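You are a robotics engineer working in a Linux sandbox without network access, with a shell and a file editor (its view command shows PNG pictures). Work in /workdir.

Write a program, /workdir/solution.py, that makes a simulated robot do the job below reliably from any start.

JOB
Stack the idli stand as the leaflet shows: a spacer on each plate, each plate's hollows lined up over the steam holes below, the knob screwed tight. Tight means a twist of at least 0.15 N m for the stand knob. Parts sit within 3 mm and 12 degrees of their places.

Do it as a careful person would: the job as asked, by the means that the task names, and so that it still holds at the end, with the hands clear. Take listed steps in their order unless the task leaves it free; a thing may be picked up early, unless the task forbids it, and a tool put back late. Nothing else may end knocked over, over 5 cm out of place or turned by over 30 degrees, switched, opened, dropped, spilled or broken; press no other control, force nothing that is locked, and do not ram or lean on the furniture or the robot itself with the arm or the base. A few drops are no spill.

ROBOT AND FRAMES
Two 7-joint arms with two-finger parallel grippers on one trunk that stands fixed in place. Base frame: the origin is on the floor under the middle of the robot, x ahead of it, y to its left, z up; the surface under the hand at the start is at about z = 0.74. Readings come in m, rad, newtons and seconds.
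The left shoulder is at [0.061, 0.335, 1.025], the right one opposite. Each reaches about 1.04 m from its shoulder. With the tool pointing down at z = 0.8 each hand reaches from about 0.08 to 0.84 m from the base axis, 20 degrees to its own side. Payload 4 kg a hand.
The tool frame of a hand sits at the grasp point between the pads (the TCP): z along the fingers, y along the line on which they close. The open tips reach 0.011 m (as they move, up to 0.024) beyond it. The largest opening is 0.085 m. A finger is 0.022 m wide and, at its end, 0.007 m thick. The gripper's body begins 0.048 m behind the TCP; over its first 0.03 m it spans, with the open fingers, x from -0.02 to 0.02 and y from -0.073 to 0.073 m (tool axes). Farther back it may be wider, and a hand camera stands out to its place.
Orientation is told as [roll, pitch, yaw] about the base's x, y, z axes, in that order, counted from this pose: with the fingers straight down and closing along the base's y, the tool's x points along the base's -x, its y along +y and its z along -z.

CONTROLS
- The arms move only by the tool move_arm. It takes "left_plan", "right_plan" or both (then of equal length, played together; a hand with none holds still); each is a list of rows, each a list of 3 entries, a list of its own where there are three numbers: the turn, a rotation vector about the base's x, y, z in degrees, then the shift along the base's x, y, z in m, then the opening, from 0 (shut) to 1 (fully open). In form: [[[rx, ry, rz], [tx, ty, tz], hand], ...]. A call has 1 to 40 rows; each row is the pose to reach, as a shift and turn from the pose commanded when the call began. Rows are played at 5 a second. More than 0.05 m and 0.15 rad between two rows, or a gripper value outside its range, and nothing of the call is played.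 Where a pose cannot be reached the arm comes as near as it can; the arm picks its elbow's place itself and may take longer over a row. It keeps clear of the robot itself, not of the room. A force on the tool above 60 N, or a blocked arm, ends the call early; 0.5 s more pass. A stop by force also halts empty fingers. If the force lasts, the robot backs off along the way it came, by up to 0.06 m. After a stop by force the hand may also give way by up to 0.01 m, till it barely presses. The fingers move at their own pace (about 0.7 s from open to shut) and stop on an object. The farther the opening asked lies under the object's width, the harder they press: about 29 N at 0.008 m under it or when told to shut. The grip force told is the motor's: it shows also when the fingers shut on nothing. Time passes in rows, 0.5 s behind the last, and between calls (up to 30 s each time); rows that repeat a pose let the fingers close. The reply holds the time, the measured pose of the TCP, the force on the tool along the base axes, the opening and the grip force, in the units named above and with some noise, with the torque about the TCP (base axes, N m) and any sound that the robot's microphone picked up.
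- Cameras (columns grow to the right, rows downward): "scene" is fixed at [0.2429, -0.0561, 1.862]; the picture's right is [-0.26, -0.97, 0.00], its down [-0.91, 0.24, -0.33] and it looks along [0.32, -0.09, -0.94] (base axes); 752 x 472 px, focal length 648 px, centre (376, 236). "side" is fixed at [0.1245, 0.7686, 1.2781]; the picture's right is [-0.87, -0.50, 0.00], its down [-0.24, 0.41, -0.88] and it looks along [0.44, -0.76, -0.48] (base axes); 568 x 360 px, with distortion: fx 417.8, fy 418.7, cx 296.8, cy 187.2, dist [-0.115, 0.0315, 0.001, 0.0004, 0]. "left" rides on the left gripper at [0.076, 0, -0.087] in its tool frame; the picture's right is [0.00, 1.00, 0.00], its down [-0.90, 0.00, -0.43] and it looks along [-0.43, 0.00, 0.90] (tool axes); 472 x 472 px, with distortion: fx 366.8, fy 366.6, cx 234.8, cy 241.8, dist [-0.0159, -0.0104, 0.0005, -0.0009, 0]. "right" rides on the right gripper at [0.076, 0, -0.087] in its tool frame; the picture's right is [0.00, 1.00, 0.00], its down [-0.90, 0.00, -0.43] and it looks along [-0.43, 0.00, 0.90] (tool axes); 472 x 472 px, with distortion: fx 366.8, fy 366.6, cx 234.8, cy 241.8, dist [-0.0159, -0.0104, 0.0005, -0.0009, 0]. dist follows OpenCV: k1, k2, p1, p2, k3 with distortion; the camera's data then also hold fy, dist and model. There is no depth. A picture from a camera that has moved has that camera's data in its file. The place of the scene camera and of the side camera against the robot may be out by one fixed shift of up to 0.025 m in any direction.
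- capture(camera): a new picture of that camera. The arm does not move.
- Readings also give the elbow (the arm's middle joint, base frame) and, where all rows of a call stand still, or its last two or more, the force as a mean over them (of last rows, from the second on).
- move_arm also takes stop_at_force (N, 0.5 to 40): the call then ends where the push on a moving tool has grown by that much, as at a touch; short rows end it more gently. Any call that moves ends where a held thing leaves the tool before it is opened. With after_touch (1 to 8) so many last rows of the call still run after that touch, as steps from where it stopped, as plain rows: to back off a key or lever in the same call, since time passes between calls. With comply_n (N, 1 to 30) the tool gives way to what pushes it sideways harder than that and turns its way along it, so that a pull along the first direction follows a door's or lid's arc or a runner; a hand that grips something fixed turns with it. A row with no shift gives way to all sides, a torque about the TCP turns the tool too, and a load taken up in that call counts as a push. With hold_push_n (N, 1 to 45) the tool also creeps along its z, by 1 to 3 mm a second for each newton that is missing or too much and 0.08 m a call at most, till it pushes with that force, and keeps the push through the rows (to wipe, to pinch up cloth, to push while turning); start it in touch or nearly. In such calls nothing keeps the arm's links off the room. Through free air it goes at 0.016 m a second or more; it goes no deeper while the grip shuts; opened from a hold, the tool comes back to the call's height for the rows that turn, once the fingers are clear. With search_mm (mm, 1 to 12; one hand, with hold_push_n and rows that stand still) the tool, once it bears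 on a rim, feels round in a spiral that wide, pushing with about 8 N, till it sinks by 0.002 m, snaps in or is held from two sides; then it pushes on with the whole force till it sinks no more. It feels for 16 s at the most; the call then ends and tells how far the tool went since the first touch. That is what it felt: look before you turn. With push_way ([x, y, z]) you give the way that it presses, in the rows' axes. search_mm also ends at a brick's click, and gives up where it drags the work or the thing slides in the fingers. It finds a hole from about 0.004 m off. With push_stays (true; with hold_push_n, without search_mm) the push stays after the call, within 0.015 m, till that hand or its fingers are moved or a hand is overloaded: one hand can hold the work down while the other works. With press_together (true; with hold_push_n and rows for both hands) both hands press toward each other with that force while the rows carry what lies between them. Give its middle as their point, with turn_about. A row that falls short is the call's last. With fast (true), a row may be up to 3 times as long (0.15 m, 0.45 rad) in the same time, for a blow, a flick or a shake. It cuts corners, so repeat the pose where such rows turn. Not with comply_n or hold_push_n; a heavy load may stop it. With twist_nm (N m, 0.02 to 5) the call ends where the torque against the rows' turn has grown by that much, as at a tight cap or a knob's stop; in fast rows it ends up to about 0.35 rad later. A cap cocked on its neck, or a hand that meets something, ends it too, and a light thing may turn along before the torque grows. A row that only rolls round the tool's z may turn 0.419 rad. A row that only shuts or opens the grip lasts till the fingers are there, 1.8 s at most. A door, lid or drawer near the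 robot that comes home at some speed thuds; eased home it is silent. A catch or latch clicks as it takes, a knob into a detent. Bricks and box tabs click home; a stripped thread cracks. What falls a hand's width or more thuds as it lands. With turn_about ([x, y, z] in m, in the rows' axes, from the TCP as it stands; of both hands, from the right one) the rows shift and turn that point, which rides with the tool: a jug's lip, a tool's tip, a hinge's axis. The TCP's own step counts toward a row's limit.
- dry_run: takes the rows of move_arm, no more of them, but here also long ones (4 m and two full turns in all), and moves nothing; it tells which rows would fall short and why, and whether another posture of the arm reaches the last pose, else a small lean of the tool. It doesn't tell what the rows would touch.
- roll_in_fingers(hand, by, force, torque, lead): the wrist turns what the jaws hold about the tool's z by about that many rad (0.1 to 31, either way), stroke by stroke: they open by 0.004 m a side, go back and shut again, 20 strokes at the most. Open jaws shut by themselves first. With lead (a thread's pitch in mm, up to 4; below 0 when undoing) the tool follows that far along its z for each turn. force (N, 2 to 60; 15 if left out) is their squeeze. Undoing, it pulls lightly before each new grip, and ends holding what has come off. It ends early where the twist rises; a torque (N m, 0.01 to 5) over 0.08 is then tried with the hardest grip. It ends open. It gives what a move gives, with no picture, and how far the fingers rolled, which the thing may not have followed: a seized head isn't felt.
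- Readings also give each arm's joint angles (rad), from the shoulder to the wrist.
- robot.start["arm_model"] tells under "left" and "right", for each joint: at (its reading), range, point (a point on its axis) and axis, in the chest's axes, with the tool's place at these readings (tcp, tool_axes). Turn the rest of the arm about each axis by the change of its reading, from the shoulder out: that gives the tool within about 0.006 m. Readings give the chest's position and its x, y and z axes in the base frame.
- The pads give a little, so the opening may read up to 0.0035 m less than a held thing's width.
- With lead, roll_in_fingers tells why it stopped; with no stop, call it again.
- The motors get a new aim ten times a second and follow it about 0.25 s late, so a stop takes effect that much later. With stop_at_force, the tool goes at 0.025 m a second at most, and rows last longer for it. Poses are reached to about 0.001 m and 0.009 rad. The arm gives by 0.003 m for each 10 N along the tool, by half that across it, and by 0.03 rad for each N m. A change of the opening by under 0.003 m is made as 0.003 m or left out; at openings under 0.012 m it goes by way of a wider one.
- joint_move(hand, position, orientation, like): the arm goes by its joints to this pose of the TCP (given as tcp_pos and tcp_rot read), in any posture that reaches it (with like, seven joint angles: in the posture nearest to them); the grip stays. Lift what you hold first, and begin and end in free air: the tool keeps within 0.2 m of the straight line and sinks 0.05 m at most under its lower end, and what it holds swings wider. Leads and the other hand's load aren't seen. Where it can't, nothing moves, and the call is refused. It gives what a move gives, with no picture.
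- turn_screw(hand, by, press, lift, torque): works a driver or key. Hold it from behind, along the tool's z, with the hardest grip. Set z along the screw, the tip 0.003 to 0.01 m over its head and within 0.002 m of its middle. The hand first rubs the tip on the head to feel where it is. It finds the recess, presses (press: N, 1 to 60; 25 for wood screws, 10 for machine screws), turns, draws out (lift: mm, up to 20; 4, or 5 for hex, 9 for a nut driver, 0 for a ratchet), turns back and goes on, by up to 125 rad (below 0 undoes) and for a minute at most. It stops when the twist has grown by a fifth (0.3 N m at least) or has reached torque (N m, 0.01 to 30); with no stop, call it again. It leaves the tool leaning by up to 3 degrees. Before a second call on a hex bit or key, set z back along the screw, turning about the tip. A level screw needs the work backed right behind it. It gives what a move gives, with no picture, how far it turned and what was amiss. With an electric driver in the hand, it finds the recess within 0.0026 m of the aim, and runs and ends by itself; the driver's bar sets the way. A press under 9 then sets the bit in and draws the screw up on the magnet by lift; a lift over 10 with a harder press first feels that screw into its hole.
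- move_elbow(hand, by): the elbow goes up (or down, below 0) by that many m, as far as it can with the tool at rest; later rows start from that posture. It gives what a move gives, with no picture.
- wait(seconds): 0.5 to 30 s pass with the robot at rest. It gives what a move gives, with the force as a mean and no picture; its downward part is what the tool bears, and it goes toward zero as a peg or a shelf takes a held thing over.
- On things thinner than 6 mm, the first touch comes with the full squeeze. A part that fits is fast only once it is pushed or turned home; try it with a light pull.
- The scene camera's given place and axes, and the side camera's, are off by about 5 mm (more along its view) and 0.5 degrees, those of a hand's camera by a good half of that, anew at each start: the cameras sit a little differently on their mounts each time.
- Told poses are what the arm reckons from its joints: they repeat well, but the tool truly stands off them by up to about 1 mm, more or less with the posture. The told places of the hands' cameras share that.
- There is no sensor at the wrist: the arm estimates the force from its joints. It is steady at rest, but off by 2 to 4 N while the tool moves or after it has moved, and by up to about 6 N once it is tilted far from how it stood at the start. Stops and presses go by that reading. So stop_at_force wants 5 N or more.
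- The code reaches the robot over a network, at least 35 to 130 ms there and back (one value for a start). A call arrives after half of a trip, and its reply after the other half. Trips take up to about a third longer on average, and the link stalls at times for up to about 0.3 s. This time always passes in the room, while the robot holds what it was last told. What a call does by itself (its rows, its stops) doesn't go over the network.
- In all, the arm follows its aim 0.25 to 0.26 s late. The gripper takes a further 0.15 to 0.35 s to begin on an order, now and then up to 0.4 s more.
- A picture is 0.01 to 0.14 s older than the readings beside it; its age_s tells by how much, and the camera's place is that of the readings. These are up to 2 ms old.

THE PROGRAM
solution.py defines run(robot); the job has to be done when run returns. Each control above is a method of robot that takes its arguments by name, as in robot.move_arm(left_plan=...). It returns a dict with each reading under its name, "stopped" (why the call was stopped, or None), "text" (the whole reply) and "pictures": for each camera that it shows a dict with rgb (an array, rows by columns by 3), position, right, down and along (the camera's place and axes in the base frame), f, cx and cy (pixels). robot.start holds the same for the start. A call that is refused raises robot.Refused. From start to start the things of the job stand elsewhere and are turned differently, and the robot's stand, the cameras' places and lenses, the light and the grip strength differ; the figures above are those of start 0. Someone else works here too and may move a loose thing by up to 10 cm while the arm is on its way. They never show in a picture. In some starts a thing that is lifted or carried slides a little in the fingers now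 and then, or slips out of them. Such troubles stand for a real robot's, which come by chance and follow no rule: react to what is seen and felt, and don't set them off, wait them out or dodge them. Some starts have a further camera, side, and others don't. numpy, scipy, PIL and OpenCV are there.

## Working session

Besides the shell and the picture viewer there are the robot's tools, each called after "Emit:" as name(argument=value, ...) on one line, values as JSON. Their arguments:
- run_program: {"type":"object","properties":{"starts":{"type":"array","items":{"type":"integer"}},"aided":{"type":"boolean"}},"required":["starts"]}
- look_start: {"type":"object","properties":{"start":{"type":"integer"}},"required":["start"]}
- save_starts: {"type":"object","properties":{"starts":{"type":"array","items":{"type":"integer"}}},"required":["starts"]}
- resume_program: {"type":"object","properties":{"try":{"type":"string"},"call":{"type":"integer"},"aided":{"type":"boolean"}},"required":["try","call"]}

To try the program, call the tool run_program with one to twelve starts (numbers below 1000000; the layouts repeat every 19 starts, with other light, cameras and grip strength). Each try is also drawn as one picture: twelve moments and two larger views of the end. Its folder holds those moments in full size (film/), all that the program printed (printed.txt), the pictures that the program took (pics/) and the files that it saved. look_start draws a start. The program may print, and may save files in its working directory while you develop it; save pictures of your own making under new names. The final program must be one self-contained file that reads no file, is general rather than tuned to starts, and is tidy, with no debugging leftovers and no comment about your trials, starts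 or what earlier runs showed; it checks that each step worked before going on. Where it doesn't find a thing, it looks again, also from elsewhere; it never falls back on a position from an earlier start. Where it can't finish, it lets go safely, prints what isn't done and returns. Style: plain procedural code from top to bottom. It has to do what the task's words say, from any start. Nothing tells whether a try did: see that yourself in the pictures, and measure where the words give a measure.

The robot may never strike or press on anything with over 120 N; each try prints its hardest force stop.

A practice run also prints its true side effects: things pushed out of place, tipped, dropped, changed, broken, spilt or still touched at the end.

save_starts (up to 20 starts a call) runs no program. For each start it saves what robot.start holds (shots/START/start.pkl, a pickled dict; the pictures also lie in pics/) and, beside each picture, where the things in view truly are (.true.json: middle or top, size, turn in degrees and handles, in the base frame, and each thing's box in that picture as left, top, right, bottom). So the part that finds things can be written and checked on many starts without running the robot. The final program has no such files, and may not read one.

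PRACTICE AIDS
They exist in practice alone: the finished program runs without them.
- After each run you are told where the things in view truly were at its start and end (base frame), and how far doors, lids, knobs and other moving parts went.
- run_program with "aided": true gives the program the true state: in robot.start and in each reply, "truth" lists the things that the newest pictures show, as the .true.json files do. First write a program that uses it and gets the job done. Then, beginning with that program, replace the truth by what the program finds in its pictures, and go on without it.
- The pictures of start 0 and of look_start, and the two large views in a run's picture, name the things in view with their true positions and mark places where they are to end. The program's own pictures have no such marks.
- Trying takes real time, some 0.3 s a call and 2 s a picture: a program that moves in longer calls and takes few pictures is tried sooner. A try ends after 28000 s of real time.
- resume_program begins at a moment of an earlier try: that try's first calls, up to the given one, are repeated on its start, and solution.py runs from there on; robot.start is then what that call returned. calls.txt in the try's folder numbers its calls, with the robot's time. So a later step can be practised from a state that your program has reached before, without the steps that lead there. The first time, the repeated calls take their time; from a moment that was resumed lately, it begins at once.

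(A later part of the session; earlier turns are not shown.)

```bash
cd /workdir && cat src/a_head.py src/dbg.py src/z_dbg.py src/b_motion.py
```

```text
"""Stack the idli stand: four plates with a spacer on each, every plate turned 45 degrees
from the one below, and the knob screwed tight on top.

The hands lean while they hold a part, so that the rod passes beside the gripper and the
part can be guided all the way down.  A hand pose is [x, y, z, yaw, lean]: the place of the
fingertips' lowest point in metres, then two angles in degrees.  A spot on the table is the
complex number x + iy.
"""
import itertools

import cv2
import numpy as np
from scipy import ndimage
from scipy.optimize import least_squares
from scipy.spatial.transform import Rotation

# ---------------------------------------------------------------- the parts (metres)

ORDER = ["plate", "spacer"] * 4 + ["knob"]
RADIUS = {"plate": 0.0925, "spacer": 0.0085, "knob": 0.016, "base": 0.062}
HEIGHT = {"plate": 0.028, "spacer": 0.016, "knob": 0.031}
GRIP_WIDTH = {"plate": 0.018, "spacer": 0.017, "knob": 0.032}
GRIP_DEPTH = {"plate": 0.011, "spacer": 0.013, "knob": 0.022}
BELLY = {"plate": 0.012, "spacer": 0.0, "knob": 0.0}    # how far a part hangs below its bore
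DECK = 0.0144           # height of a plate's steam holes over its lowest point
COLLAR = 0.028          # height of the face that the first plate rests on
LEVEL = 0.016           # what a plate or a spacer adds to the stack
ROD_TOP = 0.168
ROD_RADIUS = 0.004
KNOB_LEAD_IN = 0.005    # how far the knob slips over the rod before its thread takes
THREAD_PITCH = 0.00125
RUN_DOWN = 1890         # degrees that the knob turns before it nears the stack
STEAM_HOLES = np.array([radius * np.exp(1j * np.radians(45 + 90 * quarter + aside))
                        for quarter in range(4) for radius, aside in ((0.0621, 0), (0.0766, -6.01), (0.0766, 6.01))])
# Height and radius of the outline that a round thing shows from above.
OUTLINE = {"spacer": (0.016, 0.0085), "knob": (0.0275, 0.0152), "base": (0.003, 0.062)}
# The shape of a part, measured along its axis from its waist, where it is gripped: the waist's height,
# its cylinders (lower end, upper end, radius) and the mouths of its bore.
WAIST = {"plate": 0.021, "spacer": 0.008, "knob": 0.022}
CYLINDERS = {"plate": [(-0.0065, -0.003, 0.0925), (-0.006, 0.007, 0.009)], "spacer": [(-0.008, 0.008, 0.0085)],
             "knob": [(-0.0057, 0.0057, 0.0155), (-0.022, -0.009, 0.0085)]}
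MOUTHS = {"plate": [0.007], "spacer": [-0.008, 0.008], "knob": [-0.022]}
BORE_RADIUS = 0.0047

# ---------------------------------------------------------------- the robot

SIDE = {"left": 1, "right": -1}
OTHER = {"left": "right", "right": "left"}
DOWN = np.diag([-1.0, 1.0, -1.0])
POSTURE = [0.0, 0.35, 0.0, 1.6, -0.4, 1.35, -1.2]
CAMERA = np.array([0.076, 0.0, -0.087])
SIGHT = np.array([-0.43, 0.0, 0.903])
FULL_OPENING = 0.085
PLAY = 0.016            # the fingers open this much wider than the part
SQUEEZE = 0.012         # and are told to shut this much narrower
TRAVEL = 0.2            # height of the fingertips at which the hand and its load clear the rod
LEANS = (0, 15, 25, 31, 37)
# Balls (x, y, z, radius in the tool frame) that cover the hand and the wrist, fingers left out.
HAND_BALLS = np.array([
    [0, 0.052, -0.058, 0.022], [0, -0.052, -0.058, 0.022], [0, 0.018, -0.07, 0.026], [0, -0.018, -0.07, 0.026],
    [-0.038, 0, -0.097, 0.021], [0.078, 0, -0.098, 0.024], [0.06, 0.025, -0.152, 0.028], [0.06, -0.025, -0.152, 0.028],
    [0, 0, -0.12, 0.043], [0, 0, -0.18, 0.047], [0, 0, -0.245, 0.05], [0, 0, -0.31, 0.06]])
# The same for one finger, with y counted from its pad.
FINGER_BALLS = np.array([
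    [0.007, 0.004, 0.019, 0.005], [-0.007, 0.004, 0.019, 0.005], [0.005, 0.007, 0.008, 0.008],
    [-0.005, 0.007, 0.008, 0.008], [0, 0.008, -0.006, 0.013], [0, 0.014, -0.026, 0.02]])

reading = {}    # the newest readings
aim = {}        # per hand: the commanded pose, TCP and opening
mount = {}      # per hand: how its camera really sits, as a shift and a turn
world = {}      # what is known of the table and the things on it


class Setback(Exception):
    """A step did not turn out as expected."""


def expect(condition, otherwise):
    if not condition:
        raise Setback(otherwise)

import pickle, time, traceback  # DEBUG
np.set_printoptions(precision=4, suppress=True, linewidth=200, legacy="1.25")  # DEBUG
VERBOSE = False  # DEBUG
LOG = []  # DEBUG
KIND = {'idli plate': 'plate', 'plate spacer': 'spacer', 'stand knob': 'knob', 'idli stand base': 'base'}  # DEBUG
def debug(*a): print("[%.0f]" % reading.get("clock", 0), *a)  # DEBUG
def extra_lines(r): return [l for l in r["text"].split("\n") if not l.startswith(("left_", "right_", "chest", "clock", "left joints", "right joints"))]  # DEBUG
def record(hand, picture): LOG.append(dict(tag=" ".join(f.name for f in traceback.extract_stack()[-3:-2]), hand=hand, pic={**{k: v for k, v in picture.items() if k != "rgb"}, "png": cv2.imencode(".png", picture["rgb"])[1]}, truth=reading.get("truth"), stacked=world.get("stacked"), mount=dict(mount), table=world.get("table"), colour=world.get("colour"), stand=world.get("stand"), reading={k: v for k, v in reading.items() if k not in ("text", "truth")}))  # DEBUG
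def truths(kind=None): t = reading.get("truth") or []; t = t["things"] if isinstance(t, dict) else t; return [x for x in t if x["name"] in KIND and kind in (None, KIND[x["name"]])]  # DEBUG
def true_error(kind, at): return min([np.round((at - complex(*t["centre"][:2])) * 1000, 1) for t in truths(kind)], key=abs, default=None)  # DEBUG
def in_hand(hand, kind): p = measured_pose(hand); t = min(truths(kind), key=lambda t: np.linalg.norm(t["centre"] - p[:3]), default=None); return t and (np.round((complex(*t["centre"][:2]) - complex(*p[:2])) / heading(p[3]) * 1000, 1), round((t["centre"][2] - p[2]) * 1000, 1), "tilt", t["tilt"], "yaw", round((t["yaw"] - p[3]) % 360))  # DEBUG
def dump_truth(robot):  # DEBUG
    if reading.get("truth") is not None:  # DEBUG
        note(robot.capture(camera="scene")); debug("TRUTH", [(KIND[t["name"]], t["centre"], t["yaw"], t["tilt"]) for t in truths()])  # DEBUG
def knob_state(robot, hand):  # DEBUG
    if reading.get("truth") is not None:  # DEBUG
        note(robot.capture(camera=hand)); k, b = truths("knob"), truths("base"); debug("knob", world["turned"], k and (k[0]["centre"], k[0]["yaw"]), b and (b[0]["centre"][:2], b[0]["yaw"]), "rel", k and b and (k[0]["yaw"] - b[0]["yaw"]) % 360, [t["yaw"] for t in sorted(truths("plate"), key=lambda t: t["centre"][2])])  # DEBUG
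SPY = False  # DEBUG
def drop_test(*a): pass  # DEBUG
job = run  # DEBUG
def run(robot):  # DEBUG
    try: job(robot)  # DEBUG
    finally: pickle.dump(LOG, open("log.pkl", "wb"))  # DEBUG

# ---------------------------------------------------------------- moving

def note(reply):
    reading.update({key: value for key, value in reply.items() if key != "pictures"})
    return reply


def frame_of(pose):
    """TCP position and tool axes for a pose or an array of poses."""
    pose = np.asarray(pose, float)
    axes = Rotation.from_euler("yz", np.stack([-pose[..., 4], pose[..., 3]], -1), degrees=True).as_matrix() @ DOWN
    corner = 0.010 * np.clip(pose[..., 4] / 20, -1, 1)
    return pose[..., :3] - axes[..., 0] * corner[..., None] - axes[..., 2] * 0.0235, axes


def tool_frame(hand):
    axes = Rotation.from_euler("xyz", reading[hand + "_tcp_rot"]).as_matrix() @ DOWN
    return np.array(reading[hand + "_tcp_pos"]), axes


def measured_pose(hand):
    tcp, axes = tool_frame(hand)
    yaw = np.degrees(np.arctan2(-axes[0, 1], axes[1, 1]))
    yaw += 360 * np.round((aim[hand]["pose"][3] - yaw) / 360)
    pose = np.array([0, 0, 0, yaw, np.degrees(np.arctan2(-axes[2, 0], -axes[2, 2]))])
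    pose[:3] = tcp - frame_of(pose)[0]
    return pose


def take_aim(hand):
    """Count the following moves from where the hand really is."""
    tcp, axes = tool_frame(hand)
    aim[hand].update(pose=measured_pose(hand), tcp=tcp, axes=axes)


def move(robot, hand, *poses, width=None, pace=0.045, swing=0.135, pressing=False, **options):
    """Go through the poses in straight legs, by pace (m) and swing (rad) a row.  Returns whether
    the last one was reached; a pressing hand is not expected to get there."""
    if width is not None:
        aim[hand]["width"] = width
    opening = float(np.clip(aim[hand]["width"] / FULL_OPENING, 0, 1))
    steps, last = [], aim[hand]["pose"]
    for pose in np.array(poses, float):
        turn = np.radians(np.hypot(*(pose - last)[3:]))
        rows = int(np.ceil(max((np.linalg.norm((pose - last)[:3]) + 0.03 * turn) / pace, turn / swing, 1)))
        speed = np.ones(rows) if options else np.r_[0.5, np.ones(rows - 1), 0.5]
        if not np.allclose(pose, last):
            steps += list(last + (pose - last) * (np.cumsum(speed) / speed.sum())[:, None])
        last = pose
    for chunk in np.array_split(np.array(steps + [last]), len(steps) // 22 + 1):
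        tcps, axes = frame_of(chunk)
        turns = Rotation.from_matrix(axes @ aim[hand]["axes"].T).as_rotvec(degrees=True)
        plan = [[turn.tolist(), shift.tolist(), opening] for turn, shift in zip(turns, tcps - aim[hand]["tcp"])]
        reply = note(robot.move_arm(**{hand + "_plan": plan}, **options))
        tcp, reached = tool_frame(hand)
        askew = Rotation.from_matrix(reached @ axes[-1].T)
        if reply["stopped"] or not pressing and (np.linalg.norm(tcp - tcps[-1]) > 0.006 or askew.magnitude() > 0.035):
            debug("move fell short", hand, np.round(chunk[-1], 3), np.round(tcp - tcps[-1], 4), extra_lines(reply)) if "changed by as much" not in reply["text"] else 0  # DEBUG
            take_aim(hand)
            expect("left the tool" not in reply["text"], f"a part slipped out of the {hand} hand")
            return False
        share = 0 if pressing or options else 0.25
        aim[hand].update(pose=chunk[-1], tcp=tcps[-1] + share * (tcp - tcps[-1]),
                         axes=Rotation.from_rotvec(share * askew.as_rotvec()).as_matrix() @ axes[-1])
    return True


def go(robot, hand, *poses, **options):
    expect(move(robot, hand, *poses, **options), f"the {hand} hand was stopped on its way")


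def set_fingers(robot, hand, width):
    aim[hand]["width"] = width
    row = [[0, 0, 0], [0, 0, 0], float(width / FULL_OPENING)]
    note(robot.move_arm(**{hand + "_plan": [row] * 3}))


def shifted(pose, by=0j, dz=0.0, turn=0.0):
    return np.asarray(pose, float) + [by.real, by.imag, dz, turn, 0]


def spot_of(poses):
    return poses[..., 0] + 1j * poses[..., 1]


def heading(yaw):
    return np.exp(1j * np.radians(yaw))


def aloft(pose):
    """The pose raised to where the hand and what it holds clear the rod."""
    pose = np.array(pose, float)
    pose[..., 2] = np.maximum(pose[..., 2], world["table"] + TRAVEL)
    return pose


def transit(start, goal):
    """Legs that lead an empty hand over all things to the goal, upright for a long turn."""
    start, goal = np.broadcast_arrays(start, goal)
    legs = np.stack([aloft(start) + (aloft(goal) - aloft(start)) * share for share in (0, 0.2, 0.8, 1)] + [goal], -2)
    legs[..., 1:3, 4] *= np.clip(1.5 - np.abs(goal - start)[..., 3:4] / 120, 0, 1)
    return legs


def travel(robot, hand, goal, width=FULL_OPENING):
    legs = transit(aim[hand]["pose"], goal)
    go(robot, hand, *legs[[0, 3, 4] if abs(legs[0, 3] - legs[3, 3]) <= 60 else slice(None)], width=width)


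def go_home(robot, hand):
    """Bring the empty hand high to its own side, with the arm in its usual posture."""
    home = np.array([0.46, SIDE[hand] * 0.38, world["table"] + 0.34, SIDE[hand] * 270, 0])
    start = aloft(aim[hand]["pose"])
    move(robot, hand, start)
    move(robot, hand, [np.clip(start[0], 0.42, 0.55), start[1], home[2] - 0.03, start[3], 0])
    tcp, axes = frame_of(home)
    angles = Rotation.from_matrix(axes @ DOWN).as_euler("xyz")
    note(robot.joint_move(hand=hand, position=tcp.tolist(), orientation=angles.tolist(), like=POSTURE))
    aim[hand]["pose"] = home
    take_aim(hand)


# ---------------------------------------------------------------- planning

def arm_chain(hand, joints):
    """Joint points, joint axes, TCP and tool axes for an array of postures."""
    model = reading["arm_model"][hand]
    turn = np.tile(np.array(reading["chest axes"]).T, (len(joints), 1, 1))
    origin = np.tile(reading["chest position"], (len(joints), 1))
    points, axes = [], []
    for k in range(7):
        points.append(turn @ model["point"][k] + origin)
        axes.append(turn @ model["axis"][k])
        step = Rotation.from_rotvec(axes[k] * (joints[:, k] - model["at"][k])[:, None]).as_matrix()
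        turn = step @ turn
        origin = np.einsum("nij,nj->ni", step, origin - points[k]) + points[k]
    return np.stack(points, 1), np.stack(axes, 1), turn @ model["tcp"] + origin, turn @ np.array(model["tool_axes"]).T


def hand_balls(poses, width):
    """Middles (n, m, 3) and radii (m) of the balls that cover the hand at each pose."""
    finger = FINGER_BALLS + [0, width / 2, 0, 0]
    balls = np.vstack([HAND_BALLS, finger, finger * [1, -1, 1, 1]])
    tcp, axes = frame_of(poses)
    return tcp[:, None] + balls[:, :3] @ axes.transpose(0, 2, 1), balls[:, 3]


def room_gap(middles, radii):
    """Least distance of each set of balls from the leaflet's slope and from the table's ends."""
    height = middles[..., 2] - world["table"]
    slope = np.maximum(0.88 * (world["leaflet"] + 0.5 * height - middles[..., 0]), height - 0.27)
    ends = np.minimum(middles[..., 1] - world["ends"][0], world["ends"][1] - middles[..., 1]) + 0.09
    return (np.minimum(slope, ends) - radii).min(-1)


def stack_height():
    """Height over the table of the face that the next part is to rest on."""
    return COLLAR + LEVEL * world["stacked"]


def top_deck(stacked):
    """Height of the uppermost plate's steam holes when that many parts are on the stand."""
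    return COLLAR - BELLY["plate"] + DECK + 2 * LEVEL * min((stacked - 1) // 2, 3)


def posts(without, stacked):
    """Everything on the table as upright cylinders: spot, radius, height."""
    rows = [(world["stand"], ROD_RADIUS, ROD_TOP), (world["stand"], RADIUS["base"], 0.012)]
    if stacked:
        rows.append((world["stand"], RADIUS["plate"], top_deck(stacked) + 0.007))
    for thing in world["things"]:
        if thing is not without and thing["kind"] == "plate":
            rows += [(thing["at"], RADIUS["plate"], DECK + 0.007), (thing["at"], 0.009, HEIGHT["plate"])]
        elif thing is not without:
            rows.append((thing["at"], RADIUS[thing["kind"]] + 0.001, HEIGHT[thing["kind"]]))
    return rows


def clearance(poses, width, without=None, stacked=None, dipping=False):
    """Least distance between the things around and the hand, as it comes down to each pose.
    Dipping fingers may reach into a plate."""
    middles, radii = hand_balls(np.concatenate([shifted(poses, dz=dz) for dz in (0, 0.02, 0.04, 0.07, 0.1, 0.14)]), width)
    gap = room_gap(middles, radii)
    for spot, radius, height in posts(without, world["stacked"] if stacked is None else stacked):
        beside = np.maximum(np.abs(spot_of(middles) - spot) - radius, 0)
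        above = np.maximum(middles[..., 2] - world["table"] - height, 0)
        counted = len(HAND_BALLS) if dipping and radius == RADIUS["plate"] else None
        gap = np.minimum(gap, (np.hypot(beside, above) - radii)[:, :counted].min(-1))
    return gap.reshape(-1, len(poses)).min(0)


def route_costs(hand, goals, *further):
    """Follow a model of the arm to each goal and on through the further poses.  Smooth routes
    well inside the joints' ranges cost little; those that the arm cannot follow cost infinity."""
    low, high = np.array(reading["arm_model"][hand]["range"]).T
    joints = np.tile(reading[hand + "_joint angles"], (len(goals), 1))
    other_tcp, other_axes = tool_frame(OTHER[hand])
    other = other_tcp + np.outer([0, -0.1, -0.2, -0.3], other_axes[:, 2])
    last = np.tile(aim[hand]["pose"], (len(goals), 1))
    cost, strain = np.zeros(len(goals)), np.zeros(len(goals))
    for leg in [*transit(last, goals).transpose(1, 0, 2), *further]:
        parts = int(np.ceil(max(np.linalg.norm((leg - last)[:, :3], axis=1).max() / 0.04,
                                np.abs(leg - last)[:, 3:].max() / 10, 1)))
        for share in np.r_[np.arange(1, parts + 1) / parts, 1]:
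            poses = last + (leg - last) * share
            goal, goal_axes = frame_of(poses)
            points, axes, tcp, tool = arm_chain(hand, joints)
            error = np.c_[goal - tcp, Rotation.from_matrix(goal_axes @ tool.transpose(0, 2, 1)).as_rotvec()]
            jacobian = np.concatenate([np.cross(axes, tcp[:, None] - points), axes], 2)
            normal = jacobian.transpose(0, 2, 1) @ jacobian + 1e-4 * np.eye(6)
            change = (jacobian @ np.linalg.solve(normal, error[..., None]))[..., 0]
            joints = joints + change
            cost += 0.03 * np.abs(change).sum(1)
            middles, radii = hand_balls(poses, 0.03)
            apart = np.linalg.norm(middles[:, :len(HAND_BALLS), None] - other, axis=-1).min((1, 2))
            slack = np.minimum.reduce([
                (np.minimum(joints - low, high - joints) / [0.5, 0.5, 0.5, 0.25, 0.5, 0.3, 0.5]).min(1) - 0.1,
                (joints[:, 3] - 0.35) / 0.5,
                (np.abs(joints[:, 5]) - 0.2) / 0.4,
                (points[:, 3, 2] - world["table"] - 0.3) / 0.2,
                room_gap(points[:, 3:4], 0.06) / 0.05,
                room_gap(middles, radii) / 0.02,
                (np.abs(spot_of(middles)) - radii - 0.1).min(1) / 0.05,
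                (apart - 0.14) / 0.06])
            strain = np.maximum(strain, 1 - slack)
        last = leg
    return np.where(strain < 1, cost + 3 * strain ** 2, np.inf)


def yaws_of(hand, step=15):
    return SIDE[hand] * np.arange(-45, 346, step)


def sight_poses(hand, spot, height, distances, leans):
    """Poses from which the hand's camera looks at a point."""
    poses = np.array([[0, 0, 0, yaw, lean] for yaw in yaws_of(hand) for lean in leans], float)
    tcp, axes = frame_of(poses)
    target = [spot.real, spot.imag, world["table"] + height]
    return np.concatenate([np.c_[target - axes @ (SIGHT * distance + CAMERA) - tcp, poses[:, 3:]] for distance in distances])


def travel_to_best(robot, hand, poses, dislike=0.0):
    costs = route_costs(hand, poses) + dislike + np.where(clearance(poses, FULL_OPENING) > 0.02, 0, np.inf)
    expect(np.isfinite(costs.min()), f"the {hand} hand finds no place to look from")
    travel(robot, hand, poses[costs.argmin()])


def rest(robot, hand):
    """Take the hand off to its own side, with the stand in view of its camera."""
    poses = sight_poses(hand, world["stand"], 0.05, (0.5, 0.56), (20, 27, 34))
    poses = poses[(SIDE[hand] * (poses[:, 1] - world["stand"].imag) > 0.25) & (poses[:, 2] > world["table"] + TRAVEL)]
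    travel_to_best(robot, hand, poses, poses[:, 4] / 100)


def grip_poses(kind, spot, foot, yaws, lean):
    """Poses that hold a part whose lowest point is at that height over the table."""
    height = world["table"] + foot + HEIGHT[kind] - GRIP_DEPTH[kind]
    return np.array([[spot.real, spot.imag, height, yaw, lean] for yaw in yaws])


def ways_to_pick(hand, things, leans, stacked=None):
    """The free and reachable grips on the things, easiest first: (thing, pose, cost of its tightness)."""
    ways = []
    for thing, lean in itertools.product(things, leans):
        poses = grip_poses(thing["kind"], thing["at"], 0, yaws_of(hand), lean)
        gaps = clearance(poses, GRIP_WIDTH[thing["kind"]] + PLAY, thing, stacked)
        dislike = 1.5 * np.clip(1 - gaps / 0.02, 0, 1) + 2 * abs(thing["at"] - world["stand"]) + lean / 200
        ways += [(thing, pose, cost) for pose, gap, cost in zip(poses, gaps, dislike) if gap > 0.004]
    if not ways:
        return []
    costs = route_costs(hand, np.array([way[1] for way in ways])) + [way[2] for way in ways]
    return [ways[k] for k in np.argsort(costs)[:60] if np.isfinite(costs[k])]


def plan_carry(things, goal, foot, leans=LEANS, wanted_yaw=None):
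    """The easiest way to take one of the things to the goal: (hand, thing, pick pose, place pose), or None."""
    kind = things[0]["kind"]
    width = GRIP_WIDTH[kind] + PLAY
    leans = [lean for lean in leans
             if clearance(grip_poses(kind, goal, foot, yaws_of("left"), lean), width, things[0]).max() > 0.005]
    best, best_cost = None, np.inf
    for hand in SIDE:
        options = []
        for thing, pick, cost in ways_to_pick(hand, things, leans):
            turns = np.arange(-90, 91, 30) if wanted_yaw is None else (wanted_yaw - thing["yaw"]) % 90 + np.arange(-180, 91, 90)
            places = grip_poses(kind, goal, foot, pick[3] + turns, pick[4])
            options += [(thing, pick, place, cost) for place in places[clearance(places, width, thing) > 0.005]]
        if options:
            picks, places, dislike = (np.array([option[k] for option in options]) for k in (1, 2, 3))
            costs = route_costs(hand, picks, aloft(picks), aloft(places), places) + dislike
            if costs.min() < best_cost:
                best, best_cost = (hand, *options[costs.argmin()][:3]), costs.min()
    debug("plan", kind, round(best_cost, 2), best and (best[0], best[2], best[3]))  # DEBUG
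    return best
```

```bash
cd /workdir && cat src/c_seeing.py
```

```text
# ---------------------------------------------------------------- seeing

def look(robot, hand):
    picture = note(robot.capture(camera=hand))["pictures"][hand]
    record(hand, picture)  # DEBUG
    return view_of(hand, picture)


def view_of(hand, picture):
    axes = Rotation.from_matrix(np.array([picture["right"], picture["down"], picture["along"]]).T).as_matrix()
    return {"hand": hand, "rgb": cv2.GaussianBlur(picture["rgb"].astype(np.float32), (0, 0), 0.6),
            "position": np.array(picture["position"]), "axes": axes, "dist": picture.get("dist", np.zeros(5)),
            "focal": np.array([picture["f"], picture.get("fy", picture["f"])]),
            "centre": np.array([picture["cx"], picture["cy"]])}


def project(view, points, seat=None):
    """The pixels at which points of the base frame show."""
    seat = mount[view["hand"]] if seat is None else seat
    local = ((points - view["position"]) @ view["axes"] - seat[:3]) @ Rotation.from_rotvec(seat[3:]).as_matrix()
    x, y = np.moveaxis(np.clip(local[..., :2] / np.maximum(local[..., 2:], 1e-3), -1, 1), -1, 0)
    k1, k2, p1, p2, k3 = view["dist"]
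    rr = x * x + y * y
    radial = 1 + rr * (k1 + rr * (k2 + rr * k3))
    bent = [x * radial + 2 * p1 * x * y + p2 * (rr + 2 * x * x), y * radial + 2 * p2 * x * y + p1 * (rr + 2 * y * y)]
    return np.stack(bent, -1) * view["focal"] + view["centre"]


def level_points(spots, height):
    """Points at a height over the table, for spots written as x + iy."""
    return np.stack([spots.real, spots.imag, np.full(spots.shape, world["table"] + height)], -1)


def colours(view, spots, height):
    """The picture's colours at a table of spots; black outside the picture."""
    pixels = project(view, level_points(spots, height)).astype(np.float32)
    return cv2.remap(view["rgb"], pixels, None, cv2.INTER_LINEAR)


def square(middle, reach, step):
    line = np.arange(-round(reach / step), round(reach / step) + 1) * step
    return middle + line[None] + 1j * line[:, None]


def below(view):
    """The spot of the table about which the camera sees most."""
    ahead = view["axes"] @ [0, -0.3, 1]
    return complex(*(view["position"] + ahead * (view["position"][2] - world["table"]) / -ahead[2])[:2])


def slant(view, spots):
    """How obliquely the camera sees these spots: the tangent of the angle from the vertical."""
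    return np.abs(spots - complex(*view["position"][:2])) / (view["position"][2] - world["table"])


def chroma(rgb):
    return (rgb + 2) / (rgb + 2).sum(-1, keepdims=True) - 1 / 3


def tint(rgb):
    """About 1 where the colour is the table's, lit or shaded, and about 0 where it is grey."""
    return chroma(rgb) @ world["colour"] / (world["colour"] @ world["colour"])


def disc(radius):
    return (np.abs(square(0, np.ceil(radius), 1)) <= radius).astype(np.uint8)


def peaks(score, least, apart):
    """Indices of the local maxima, best first."""
    rows, columns = np.nonzero((score == ndimage.maximum_filter(score, apart)) & (score > least))
    order = np.argsort(-score[rows, columns])[:12]
    return list(zip(rows[order], columns[order]))


def hole_shade(green, step):
    """How much darker each spot is than what lies a steam hole's width around it."""
    around = cv2.morphologyEx(green, cv2.MORPH_CLOSE, disc(0.0062 / step))
    return (around - green) / (around + 15)


def fit_holes(view, at, yaw, height):
    """Match a plate's steam holes near a guess.  Returns the plate as seen, or None."""
    spots = square(at, 0.092, 0.0005)
    shade = hole_shade(colours(view, spots, height)[..., 1], 0.0005)
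    guesses = at + STEAM_HOLES * np.exp(1j * np.radians(yaw))
    found = {}
    for index, guess in enumerate(guesses):
        row, column = np.unravel_index(np.abs(spots - guess).argmin(), spots.shape)
        window = np.s_[row - 16:row + 17, column - 16:column + 17]
        depth = np.median(shade[window][13:20, 13:20])
        labels = ndimage.label(shade[window] > 0.55 * depth)[0]
        inside = labels == labels[16, 16]
        if depth < 0.2 or not labels[16, 16]:
            continue
        weights = np.clip(shade[window] / depth / 0.6 - 0.4, 0, 1) * ndimage.binary_dilation(inside, iterations=2)
        middle = np.average(spots[window], weights=weights)
        widths = 4 * np.sqrt(np.linalg.eigvalsh(np.cov(spots[window][inside].real, spots[window][inside].imag, bias=True)) + 1e-12)
        if widths[0] > 0.0058 and widths[1] < 0.0095:
            found[index] = middle
    while len(found) >= 5:
        model, seen = STEAM_HOLES[list(found)], np.array(list(found.values()))
        factor, middle = np.polyfit(model, seen, 1)
        misses = np.abs(middle + factor * model - seen)
        if misses.max() < 0.0007:
            range_ = view["position"][2] - world["table"] - height
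            return {"kind": "plate", "at": np.mean(seen - model * factor / abs(factor)), "yaw": np.angle(factor, deg=True),
                    "rise": range_ * (1 - 1 / abs(factor)), "holes": model, "pixels": project(view, level_points(seen, height))}
        del found[list(found)[misses.argmax()]]
    return None


def find_plates(view, height, near=None, reach=0.4):
    """The plates whose decks lie at that height, found by their pattern of steam holes."""
    step, border = 0.002, 40
    spots = square(below(view) if near is None else near, reach + border * step, step)
    shade = np.minimum(hole_shade(colours(view, spots, height)[..., 1], step), 0.4)
    shade = np.maximum(1.6 * (cv2.GaussianBlur(shade, (0, 0), 1) - cv2.GaussianBlur(shade, (0, 0), 2.5)), 0)
    size = len(spots) - 2 * border
    yaws = np.arange(0, 90, 2.5)
    scores = np.zeros((len(yaws), size, size), np.float32)
    for score, yaw in zip(scores, yaws):
        for hole in STEAM_HOLES * np.exp(1j * np.radians(yaw)) / step + border * (1 + 1j):
            row, column = round(hole.imag), round(hole.real)
            score += shade[row:row + size, column:column + size]
    scores -= np.median(scores, 0)
    plates = []
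    for row, column in peaks(scores.max(0), 1.0, 41):
        plate = fit_holes(view, spots[row + border, column + border], yaws[scores[:, row, column].argmax()], height)
        plate = plate and fit_holes(view, plate["at"], plate["yaw"], height)
        if plate and abs(plate["rise"]) < 0.009 and all(abs(plate["at"] - other["at"]) > 0.1 for other in plates):
            plates.append(plate)
    return plates


def standing_out(rgb, kind):
    """Grows from the table's look toward the thing's: steel is lighter, the knob is greyer."""
    return 1 - np.clip(tint(rgb), 0, 1) if kind == "knob" else np.log(rgb[..., 1] + 30)


def fit_rim(view, at, kind):
    """Fit a circle to a round thing's outline.  Returns its middle, or None."""
    height, radius = OUTLINE[kind]
    rays = np.exp(2j * np.pi * np.arange(72) / 72)
    terms = np.c_[rays.real, rays.imag, np.ones(len(rays))]
    for reach in (0.0035, 0.0025, 0.0025):
        radii = radius + np.linspace(-reach, reach, 41)
        values = standing_out(colours(view, at + rays[:, None] * radii, height), kind)
        falls = np.maximum(-ndimage.gaussian_filter1d(values, 2, order=1, mode="nearest"), 0) ** 4 + 1e-14
        edges = (falls * radii).sum(1) / falls.sum(1)
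        fit = least_squares(lambda x: terms @ x - edges, [0, 0, radius], loss="cauchy", f_scale=0.0003)
        at += complex(*fit.x[:2])
    sharp = values[:, :12].max(1) - values[:, -6:].mean(1) > 0.15
    debug("rim", kind, np.round([at.real, at.imag, fit.x[2], np.mean(sharp), np.median(np.abs(fit.fun))], 4)) if VERBOSE else 0  # DEBUG
    whole = np.mean(sharp & (np.abs(fit.fun) < 0.001)) > 0.7
    return at if whole and abs(fit.x[2] - radius) < 0.0012 + 0.015 * radius else None


def find_round(view, kind, near=None, reach=0.4):
    """The spacers, knobs or bare bases that stand on the table."""
    height, radius = OUTLINE[kind]
    step = 0.002 if kind == "base" else 0.001
    spots = square(below(view) if near is None else near, reach + radius + 0.012, step)
    rgb = colours(view, spots, height)

    def band(values, inner, outer):
        kernel = disc(outer / step).astype(np.float32)
        kernel *= np.abs(square(0, len(kernel) // 2, 1)) >= inner / step
        return cv2.filter2D(values.astype(np.float32), -1, kernel / kernel.sum())

    inside = (0.005 if kind == "spacer" else 0, radius - 0.0005)
    outside = (radius + 0.002, radius + 0.006)
    values, table = standing_out(rgb, kind), np.clip(tint(rgb) / 0.7, 0, 1)
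    contrast = band(values, *inside) - band(values, *outside)
    if kind == "spacer":
        contrast = np.minimum(contrast, band(values, *inside) - band(values, 0, 0.003))
    score = contrast + band(table, *outside) - band(table, *inside)
    score *= (contrast > 0.12) & (band(table, *outside) > 0.7) & (band(rgb[..., 0] > 0, *outside) > 0.99)
    score *= slant(view, spots) < (1.9 if kind == "spacer" else 1.2)
    middles = [fit_rim(view, spots[peak], kind) for peak in peaks(score, 0.6, round(2 * radius / step))]
    return [{"kind": kind, "at": at, "yaw": 0.0} for at in middles if at is not None]


def calibrate(hand, sightings):
    """Find how the camera sits on the hand from (view, plate) pairs of one plate.
    Returns the table's height as this hand measures it."""
    first = sightings[0][1]

    def misses(x):
        rows = [x[:6] / [0.004, 0.004, 0.004, 0.008, 0.008, 0.008] * 0.3]
        for view, plate in sightings:
            quarters = np.round((plate["yaw"] - first["yaw"]) / 90)
            holes = complex(*x[6:8]) + plate["holes"] * np.exp(1j * (x[8] + quarters * np.pi / 2))
            rows.append((project(view, level_points(holes, DECK + x[9]), x[:6]) - plate["pixels"]).ravel())
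        return np.concatenate(rows)

    guess = np.r_[mount[hand], first["at"].real, first["at"].imag, np.radians(first["yaw"]), 0]
    fit = least_squares(misses, guess, loss="soft_l1", f_scale=0.5, x_scale="jac")
    debug("calibrated", hand, fit.x[:3] * 1000, np.degrees(fit.x[3:6]), fit.x[6:], np.percentile(np.abs(fit.fun), [50, 90]))  # DEBUG
    expect(np.percentile(np.abs(fit.fun), 90) < 1.0, "the views of a plate disagree")
    mount[hand] = fit.x[:6]
    return world["table"] + fit.x[9]
```

```bash
cd /workdir && cat src/d_steps.py
```

```text
# ---------------------------------------------------------------- finding the things

def find(view, kind, near=None, reach=0.4):
    return find_plates(view, DECK, near, reach) if kind == "plate" else find_round(view, kind, near, reach)


def find_stand(view, near=None, reach=0.4):
    """Sightings of the stand: its uppermost plate, or its foot while it is bare."""
    if world["stacked"]:
        return find_plates(view, top_deck(world["stacked"]), near, reach)
    return find_round(view, "base", near, reach)


def nearest(sightings, spot, within):
    sightings = [sighting for sighting in sightings if abs(sighting["at"] - spot) < within]
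    return min(sightings, key=lambda sighting: abs(sighting["at"] - spot), default=None)


def scan(robot, x):
    """Pictures of the whole table from high up, along a line that far ahead."""
    views = []
    for hand in SIDE:
        poses = [[x, SIDE[hand] * y, world["table"] + 0.36 - 0.3 * max(x - 0.52, 0), SIDE[hand] * 270, lean]
                 for y, lean in ((0.42, -15), (0.36, 0), (0.2, 0), (0.04, 0))]
        travel(robot, hand, poses[0])
        for pose in poses:
            move(robot, hand, pose)
            views.append(look(robot, hand))
        move(robot, hand, poses[1])
    return views


def merged(sightings, apart):
    """From (view, sighting) pairs, the best sighting of each thing.  What was seen most often comes first."""
    kept = []
    for view, sighting in sorted(sightings, key=lambda pair: slant(pair[0], pair[1]["at"]) - len(pair[1].get("holes", ())) / 6):
        if not nearest(kept, sighting["at"], apart):
            kept.append(sighting)
    return sorted(kept, key=lambda thing: -sum(abs(other["at"] - thing["at"]) < apart for _, other in sightings))


def map_table(views):
    """Note the bare parts of the table, its ends and the leaflet's foot."""
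    spots = np.arange(0.15, 1.1, 0.005)[None] + 1j * np.arange(-1, 1, 0.005)[:, None]
    bare = np.any([(tint(colours(view, spots, 0)) > 0.6) & (slant(view, spots) < 1.3) for view in views], 0)
    bare = ndimage.binary_opening(bare, iterations=2)
    across = spots.imag[bare.sum(1) > 20, 0]
    far_side = np.where(bare, spots.real, 0).max(1)[np.abs(spots.imag[:, 0]) < 0.3]
    top = np.zeros(bare.shape, np.uint8)
    cv2.fillConvexPoly(top, cv2.convexHull(cv2.findNonZero(bare.astype(np.uint8))), 1)
    world.update(ends=(across.min(), across.max()), leaflet=ndimage.median_filter(far_side, 9).min())
    edge_gap = ndimage.distance_transform_edt(top & (spots.real < world["leaflet"])) * 0.005
    world.update({"room": spots[edge_gap > 0.04], "edge gap": edge_gap[edge_gap > 0.04]})


def take_stock(views):
    """Note where the stand and the loose parts are.  Returns what is missing, plates first.
    A thing that could twice not be used where it lies counts as missing."""
    if world["lost at"] and ORDER[world["stacked"]:][:1] == ["plate"]:
        landed = [plate for view in views for plate in find_plates(view, top_deck(world["stacked"] + 1), world["stand"], 0.03)]
        world["stacked"] += bool(nearest(landed, world["stand"], 0.015))
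    wanted = ORDER[world["stacked"]:]
    sightings = {kind: [(view, sighting) for view in views for sighting in find(view, kind)] for kind in HEIGHT}
    plates = merged(sightings["plate"], 0.1)[:wanted.count("plate")]
    stands = [stand for stand in merged([(view, sighting) for view in views for sighting in find_stand(view)], 0.1)
              if not nearest(plates, stand["at"], 0.1)]
    if stands:
        world.update({"stand": stands[0]["at"], "top yaw": stands[0]["yaw"]})
    things = list(plates)
    for kind in ("spacer", "knob"):
        things += [thing for thing in merged(sightings[kind], 0.014)
                   if not nearest(plates + stands[:1], thing["at"], 0.07)][:wanted.count(kind)]
    world["things"] = [thing for thing in things if sum(abs(spot - thing["at"]) < 0.015 for spot in world["tried"]) < 2]
    kinds = [thing["kind"] for thing in world["things"]]
    debug("stock", world["stacked"], stands and np.round(stands[0]["at"], 4), [(t["kind"], np.round(t["at"], 3)) for t in things])  # DEBUG
    return [kind for kind in HEIGHT if kinds.count(kind) < wanted.count(kind)] + ["stand"] * (not stands)


def survey(robot):
    """Look over the table, from further lines too while something is missing."""
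    views = []
    for x in (0.52, 0.42, 0.6):
        views += scan(robot, x)
        if "colour" not in world:
            world["colour"] = np.median(np.concatenate([chroma(view["rgb"][:280:4, ::4]) for view in views]), (0, 1))
        missing = take_stock(views)
        if not missing:
            break
    map_table(views)
    debug("table", world["ends"], world["leaflet"], missing)  # DEBUG
    expect("stand" in world, "the stand is not to be seen")
    return views, missing


def calibrate_cameras(robot):
    """Look at a plate from several sides with each hand, to learn how its camera sits and the table's height."""
    plates = [thing for thing in world["things"] if thing["kind"] == "plate"]
    expect(plates, "no plate is to be seen")
    heights = []
    for hand in SIDE:
        spot = nearest(plates, 0.5 + SIDE[hand] * 0.27j, 1)["at"]
        sightings = []
        for leans, distance, turn in (((-15,), 0.33, 0), ((25, 15), 0.25, 0), ((0, -15), 0.3, 1), ((25, 15, 0), 0.25, 0)):
            poses = sight_poses(hand, spot, DECK, (distance,), leans)
            sameness = np.cos(np.radians(poses[:, 3] - aim[hand]["pose"][3])).clip(-0.3, 1)
            travel_to_best(robot, hand, poses, 2 * turn * sameness - poses[:, 4] / 150)
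            view = look(robot, hand)
            plate = nearest(find(view, "plate", spot, 0.04), spot, 0.03)
            expect(plate, "a plate is no longer where it was")
            sightings.append((view, plate))
        heights.append(calibrate(hand, sightings))
        rest(robot, hand)
    world.update(table=np.mean(heights), calibrated=True)


def see_stand(view, within=0.015):
    """The stand near where it was last known to be, or None."""
    return nearest(find_stand(view, world["stand"], within + 0.015), world["stand"], within)


def measure_stand(robot, hand, yaw):
    """Look at the stand from near by, with the hand turned about as it will be when it works there."""
    for leans in ((0, 10, 20), (-10, 0)):
        poses = sight_poses(hand, world["stand"], stack_height(), (0.26, 0.3, 0.34), leans)
        travel_to_best(robot, hand, poses, np.abs(poses[:, 3] - yaw) / 100)
        stand = see_stand(look(robot, hand))
        if stand:
            world.update({"stand": stand["at"], "top yaw": stand["yaw"]})
            debug("stand", np.round(stand["at"], 4), round(stand["yaw"], 1), len(stand.get("holes", [])), true_error("base", stand["at"]))  # DEBUG
            return
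    raise Setback("the stand is no longer where it was")


# ---------------------------------------------------------------- handling a part

def holds(hand, kind):
    return abs(reading[hand + "_width"] - GRIP_WIDTH[kind]) < 0.004


def pick_up(robot, hand, thing, pick):
    """Take hold of the thing.  Returns how far its axis lies ahead of the fingertips."""
    kind = thing["kind"]
    world["tried"].append(thing["at"])
    travel(robot, hand, shifted(pick, dz=0.1), width=GRIP_WIDTH[kind] + PLAY)
    seen = []
    for dz in (0.1, 0.04):
        go(robot, hand, shifted(pick, dz=dz))
        sighting = nearest(find(look(robot, hand), kind, thing["at"], 0.02), thing["at"], 0.008)
        debug("see", kind, sighting and (true_error(kind, sighting["at"]), round(sighting["yaw"], 1)))  # DEBUG
        expect(sighting, f"a {kind} is no longer where it was")
        seen.append(sighting["at"])
        thing.update(at=np.mean(seen), yaw=sighting["yaw"])
        pick[:2] = thing["at"].real, thing["at"].imag
    go(robot, hand, shifted(pick, dz=0.025))
    move(robot, hand, pick, pace=0.004, stop_at_force=7)
    expect(measured_pose(hand)[2] < pick[2] + 0.002, f"something is in the way beside the {kind}")
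    set_fingers(robot, hand, GRIP_WIDTH[kind] - SQUEEZE)
    expect(holds(hand, kind), f"the fingers missed the {kind}")
    world["held"] = (hand, thing, pick)
    ahead = ((thing["at"] - complex(*measured_pose(hand)[:2])) / heading(pick[3])).real
    look(robot, hand) if SPY else 0  # DEBUG
    debug("picked", kind, round(ahead, 4), reading[hand + "_width"], reading[hand + "_grip_force"], in_hand(hand, kind))  # DEBUG
    return ahead


def carry_low(robot, hand, thing, goal):
    """Carry the held thing toward the goal as far as it can go close over the table."""
    kind, start = thing["kind"], aim[hand]["pose"]
    poses = np.linspace(start, goal, 40)
    covered = np.abs(spot_of(poses) - spot_of(start))
    legs = []
    for foot in (0.012, 0.03, 0.045):
        poses[:, 2] = world["table"] + foot + HEIGHT[kind] - GRIP_DEPTH[kind]
        gaps = clearance(poses, GRIP_WIDTH[kind], thing)
        for spot, radius, height in posts(thing, world["stacked"]):
            if height > foot - 0.008:
                gaps = np.minimum(gaps, np.abs(spot_of(poses) - spot) - radius - RADIUS[kind])
        last = np.cumprod(gaps >= np.clip(gaps[0] + 0.1 * covered, 0, 0.018)).sum() - 1
        if last >= 0 and start[2] < world["table"] + 0.07:
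            legs.append((covered[last] - 4 * foot, poses[[0, last]]))
    if legs:
        debug("low leg", [np.round(leg[0], 3) for leg in legs], np.round(max(legs, key=lambda leg: leg[0])[1][1] - goal, 3))  # DEBUG
        go(robot, hand, *max(legs, key=lambda leg: leg[0])[1], pace=0.025)


def let_go(robot, hand, kind):
    """Open the fingers and draw them back along their length."""
    set_fingers(robot, hand, GRIP_WIDTH[kind] + PLAY)
    world["held"] = None
    pose = measured_pose(hand)
    back = pose - np.r_[0.05 * frame_of(pose)[1][:, 2], 0, 0]
    if pose[2] < world["table"] + COLLAR:
        back = shifted(pose, dz=0.05)
    move(robot, hand, shifted(pose, dz=0.003), back, aloft(back), pace=0.025)


def put_down(robot, hand, thing, pose):
    """Stand the held thing on the table."""
    carry_low(robot, hand, thing, pose)
    if not np.allclose(np.delete(aim[hand]["pose"] - pose, 2), 0):
        move(robot, hand, aloft(aim[hand]["pose"]), pace=0.025)
        move(robot, hand, aloft(pose), shifted(pose, dz=0.025))
    move(robot, hand, shifted(pose, dz=-0.009), pace=0.003, stop_at_force=6)
    thing["at"] = spot_of(pose)
    let_go(robot, hand, thing["kind"])


def free_spot(thing):
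    """A bare spot near the thing where it would be easy to take."""
    spots, radius = world["room"], RADIUS[thing["kind"]]
    gaps = np.min([np.abs(spots - spot) - size - radius for spot, size, _ in posts(thing, 1)], 0)
    dislike = np.abs(spots - thing["at"]) + 2 * np.abs(spots.real - 0.5) + np.maximum(np.abs(spots.imag) - 0.3, 0)
    dislike += 5 * np.maximum(0.09 - radius - gaps, 0) + 50 * np.maximum(0.015 - np.minimum(gaps, world["edge gap"] - radius), 0)
    return spots[dislike.argmin()]


def set_aside(robot, thing):
    plan = plan_carry([thing], free_spot(thing), 0)
    expect(plan, f"a {thing['kind']} is out of reach")
    hand, _, pick, place = plan
    pick_up(robot, hand, thing, pick)
    put_down(robot, hand, thing, place)
    rest(robot, hand)


def make_room(robot):
    """Move those small parts away that the next plate would cover or shut in."""
    for thing in world["things"]:
        gap = abs(thing["at"] - world["stand"]) - RADIUS["plate"] - RADIUS[thing["kind"]]
        if thing["kind"] != "plate" and gap < 0.09:
            if gap < 0.008 or not any(ways_to_pick(hand, [thing], LEANS, world["stacked"] + 1) for hand in SIDE):
                set_aside(robot, thing)


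def thread_on(robot, hand, kind, over):
    """Feel for the rod with the part's bore, starting from a pose 4 mm over the rod's tip.
    Returns the pose from which the part sank clearly deeper than where it met the tip."""
    rings = [radius * heading(turn + 60 * k) for radius, turn in ((0.0026, 0), (0.0045, 30), (0.0052, 0)) for k in range(6)]
    depths = [0.0]
    for peck in [0j, rings[0], 0j] + rings[1:]:
        start = shifted(over, peck * heading(over[3]))
        if len(depths) > 1:
            go(robot, hand, start, pace=0.01)
        move(robot, hand, shifted(start, dz=-0.017), pace=0.0012, stop_at_force=11)
        depth = over[2] - 0.004 - measured_pose(hand)[2]
        debug("peck", np.round(peck * 1000, 1), round(depth * 1000, 1), in_hand(hand, kind) if peck == 0 else "")  # DEBUG
        expect(kind != "knob" or depth < 0.011, "the knob met no rod")
        if depth - min(depths[-3:]) > (0.0029 if kind == "knob" else 0.008):
            return start
        depths.append(depth)
        go(robot, hand, start, pace=0.004)
    raise Setback(f"the {kind} did not go onto the rod")


def seat(robot, hand, kind, place):
    """Guide the threaded part down the rod until it rests on the stack."""
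    move(robot, hand, shifted(place, dz=0.007), pace=0.005, stop_at_force=12)
    touched = not move(robot, hand, shifted(place, dz=-0.008), pace=0.0015, stop_at_force=7)
    debug("seat", touched, (measured_pose(hand) - place)[:3] * 1000)  # DEBUG
    expect(touched and -0.005 < measured_pose(hand)[2] - place[2] < 0.009, f"the {kind} did not come to rest at its height")


def quarter_off(angle):
    """The angle's distance from the nearest multiple of 90 degrees, with its sign."""
    return (angle + 45) % 90 - 45


def foot_on_rod(kind, stacked):
    """Height of a part's lowest point when it sits on that many others."""
    return (ROD_TOP - KNOB_LEAD_IN if kind == "knob" else COLLAR + LEVEL * stacked) - BELLY[kind]


def grip_on_rod(robot, level, turn=0.0):
    """Shut the fingers where the part of that level sits on the rod, in a way that lets them turn it.
    Returns the hand and whether the part is there."""
    kind, width = ORDER[level], GRIP_WIDTH[ORDER[level]] + PLAY
    options = []
    for hand in SIDE:
        poses = np.concatenate([grip_poses(kind, world["stand"], foot_on_rod(kind, level), yaws_of(hand), lean) for lean in LEANS])
        gaps = np.minimum(clearance(poses, width, None, level), clearance(shifted(poses, turn=turn), width, None, level))
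        costs = route_costs(hand, poses, shifted(poses, turn=turn)) + np.where(gaps > 0.005, 0, np.inf)
        options.append((costs.min(), hand, poses[costs.argmin()]))
    cost, hand, pose = min(options, key=lambda option: option[0])
    expect(np.isfinite(cost), "the rod is out of reach")
    measure_stand(robot, hand, pose[3])
    pose[:2] = world["stand"].real, world["stand"].imag
    travel(robot, hand, aloft(pose), width=width)
    move(robot, hand, pose, pace=0.005, stop_at_force=7)
    set_fingers(robot, hand, GRIP_WIDTH[kind] - SQUEEZE)
    return hand, holds(hand, kind)


def line_up_plate(robot):
    """Turn the uppermost plate until its hollows lie over the steam holes below."""
    for _ in range(3):
        turn = quarter_off(world["wanted yaw"] - world["top yaw"])
        debug("yaw off", round(turn, 1))  # DEBUG
        if abs(turn) < 4:
            return
        hand, gripped = grip_on_rod(robot, world["stacked"] - 1, turn)
        expect(gripped, "the fingers missed the plate on the rod")
        pose = aim[hand]["pose"]
        go(robot, hand, shifted(pose, dz=0.003), shifted(pose, dz=0.003, turn=turn), shifted(pose, turn=turn), swing=0.06)
        let_go(robot, hand, "plate")
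        measure_stand(robot, hand, pose[3])
        rest(robot, hand)
    raise Setback("the plate does not stay lined up")


def add_part(robot, kind):
    """Put the next part on the rod."""
    if kind == "plate":
        make_room(robot)
    elif kind == "spacer" and world["stacked"] > 1:
        line_up_plate(robot)
    things = [thing for thing in world["things"] if thing["kind"] == kind]
    expect(things, f"no {kind} is to be seen")
    foot = foot_on_rod(kind, world["stacked"])
    keyed = kind == "plate" and world["stacked"] > 0
    request = things, world["stand"], foot, LEANS[:3] if kind == "knob" else LEANS, world["top yaw"] + 45 if keyed else None
    plan = plan_carry(*request)
    if not plan:
        set_aside(robot, nearest(things, world["stand"], 2))
        plan = plan_carry(*request)
    expect(plan, f"no {kind} can be brought to the rod")
    hand, thing, pick, place = plan

    measure_stand(robot, hand, place[3])
    watched = see_stand(look(robot, OTHER[hand]))
    ahead = pick_up(robot, hand, thing, pick)
    if keyed:
        world["wanted yaw"] = world["top yaw"] + 45
        place[3] += quarter_off(world["wanted yaw"] - thing["yaw"] - place[3] + pick[3])
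    place = shifted(place, world["stand"] - ahead * heading(place[3]) - complex(*place[:2]))
    over = shifted(place, dz=ROD_TOP + 0.004 - foot - BELLY[kind])
    carry_low(robot, hand, thing, over)
    stand = see_stand(look(robot, OTHER[hand]), 0.11)
    debug("watch", watched and stand and np.round((stand["at"] - watched["at"]) * 1000, 1), bool(watched))  # DEBUG
    expect(not (watched and stand) or abs(stand["at"] - watched["at"]) < 0.005, "the stand is no longer where it was")
    drop_test(robot, hand, kind, over, place)  # DEBUG
    go(robot, hand, aloft(aim[hand]["pose"]), aloft(over), over)
    expect(holds(hand, kind), f"the {kind} is no longer in the fingers")
    place[:2] = thread_on(robot, hand, kind, over)[:2]
    if kind != "knob":
        seat(robot, hand, kind, place)
    let_go(robot, hand, kind)
    world["things"] = [other for other in world["things"] if other is not thing]
    world.update(stacked=world["stacked"] + 1, tried=[])
    if kind == "plate":
        measure_stand(robot, hand, place[3])
    rest(robot, hand)


# ---------------------------------------------------------------- the knob

def plan_strokes():
    """How best to turn the knob: the hand, its pose at a stroke's beginning, and the stroke in degrees."""
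    best, best_cost = None, np.inf
    for hand, stroke in itertools.product(SIDE, (270, 180, 120, 90, 60)):
        poses = np.concatenate([grip_poses("knob", world["stand"], ROD_TOP - KNOB_LEAD_IN, yaws_of(hand), lean) for lean in (0, 10, -10, -20, -30)])
        costs = route_costs(hand, poses, shifted(poses, turn=-stroke)) + 150 / stroke + np.abs(poses[:, 4]) / 20
        if costs.min() < best_cost:
            best, best_cost = (hand, poses[costs.argmin()], stroke), costs.min()
    debug("strokes", best, best_cost)  # DEBUG
    expect(best, "the knob is out of reach")
    return best


def grip_knob(robot, hand, start):
    """Take the knob at the height to which it has been turned down.  Returns the hand's pose."""
    pose = shifted(start, dz=-min(world["turned"], RUN_DOWN + 240) / 360 * THREAD_PITCH)
    go(robot, hand, pose)
    set_fingers(robot, hand, GRIP_WIDTH["knob"] - SQUEEZE)
    if not holds(hand, "knob"):
        world.update({"stacked": len(ORDER) - 1, "turned": 0, "lost at": world["stand"]})
        raise Setback("the knob is not on the rod")
    return pose


def stack_yaw(robot, hand):
    """How the uppermost plate is turned, as either hand sees it, or None."""
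    stand = see_stand(look(robot, hand)) or see_stand(look(robot, OTHER[hand]))
    return stand and stand["yaw"]


def pressed_stroke(robot, hand, pose, stroke, twists):
    """Turn the knob in small steps while pressing it down, so that the table holds the stand.
    Returns whether it got tight: its twist stays high, or it takes the pressed stand along."""
    first_yaw = stack_yaw(robot, hand)
    pressed = shifted(pose, dz=-0.003)
    while reading[hand + "_ft_force"][2] < 15 and pressed[2] > pose[2] - 0.016:
        pressed = shifted(pressed, dz=-0.002)
        go(robot, hand, pressed, pressing=True)
    for turn in range(15, stroke + 1, 15):
        go(robot, hand, shifted(pressed, turn=-turn), pressing=True)
        world["turned"] += 15
        twists.append(reading[hand + "_torque"][2])
        rise = np.array(twists[-7:]) - np.median(twists[:-7])
        yaw = stack_yaw(robot, hand) if rise[-2:].mean() > 0.1 else None
        dragged = 0 if None in (first_yaw, yaw) else (first_yaw - yaw + 10) % 90 - 10
        debug("step", world["turned"], reading[hand + "_ft_force"], round(rise[-1], 2), round(measured_pose(hand)[2], 4), yaw and round(dragged, 1))  # DEBUG
        tight = rise.mean() > 0.24 or dragged > 6 and rise[-3:].mean() > 0.17
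        if tight:
            world["tight"] = rise[-3:].mean()
            break
    go(robot, hand, shifted(pose, turn=-turn), pace=0.003, pressing=True)
    return tight


def tighten_knob(robot):
    """Run the knob down the thread in strokes, then tighten it."""
    hand, start, stroke = plan_strokes()
    measure_stand(robot, hand, start[3])
    start[:2] = world["stand"].real, world["stand"].imag
    travel(robot, hand, shifted(start, dz=0.035), width=GRIP_WIDTH["knob"] + PLAY)
    go(robot, hand, start, pace=0.008)
    twists = [0.0] * 8
    while world["turned"] < RUN_DOWN + 1500:
        pose = grip_knob(robot, hand, start)
        if world["turned"] < RUN_DOWN:
            turn = min(stroke, RUN_DOWN - world["turned"])
            go(robot, hand, shifted(pose, dz=-0.004), shifted(pose, dz=-0.004, turn=-turn), pressing=True)
            world["turned"] += turn
            twists.append(reading[hand + "_torque"][2])
            debug("free", world["turned"], reading[hand + "_ft_force"], reading[hand + "_torque"][2])  # DEBUG
            go(robot, hand, shifted(pose, turn=-turn), pressing=True)
        elif pressed_stroke(robot, hand, pose, stroke, twists):
            let_go(robot, hand, "knob")
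            knob_state(robot, hand)  # DEBUG
            rest(robot, hand)
            return
        start[:2] = measured_pose(hand)[:2] if world["turned"] > RUN_DOWN else start[:2]
        set_fingers(robot, hand, GRIP_WIDTH["knob"] + PLAY)
        knob_state(robot, hand) if world["turned"] >= RUN_DOWN else 0  # DEBUG
    raise Setback("the knob does not get tight")
```

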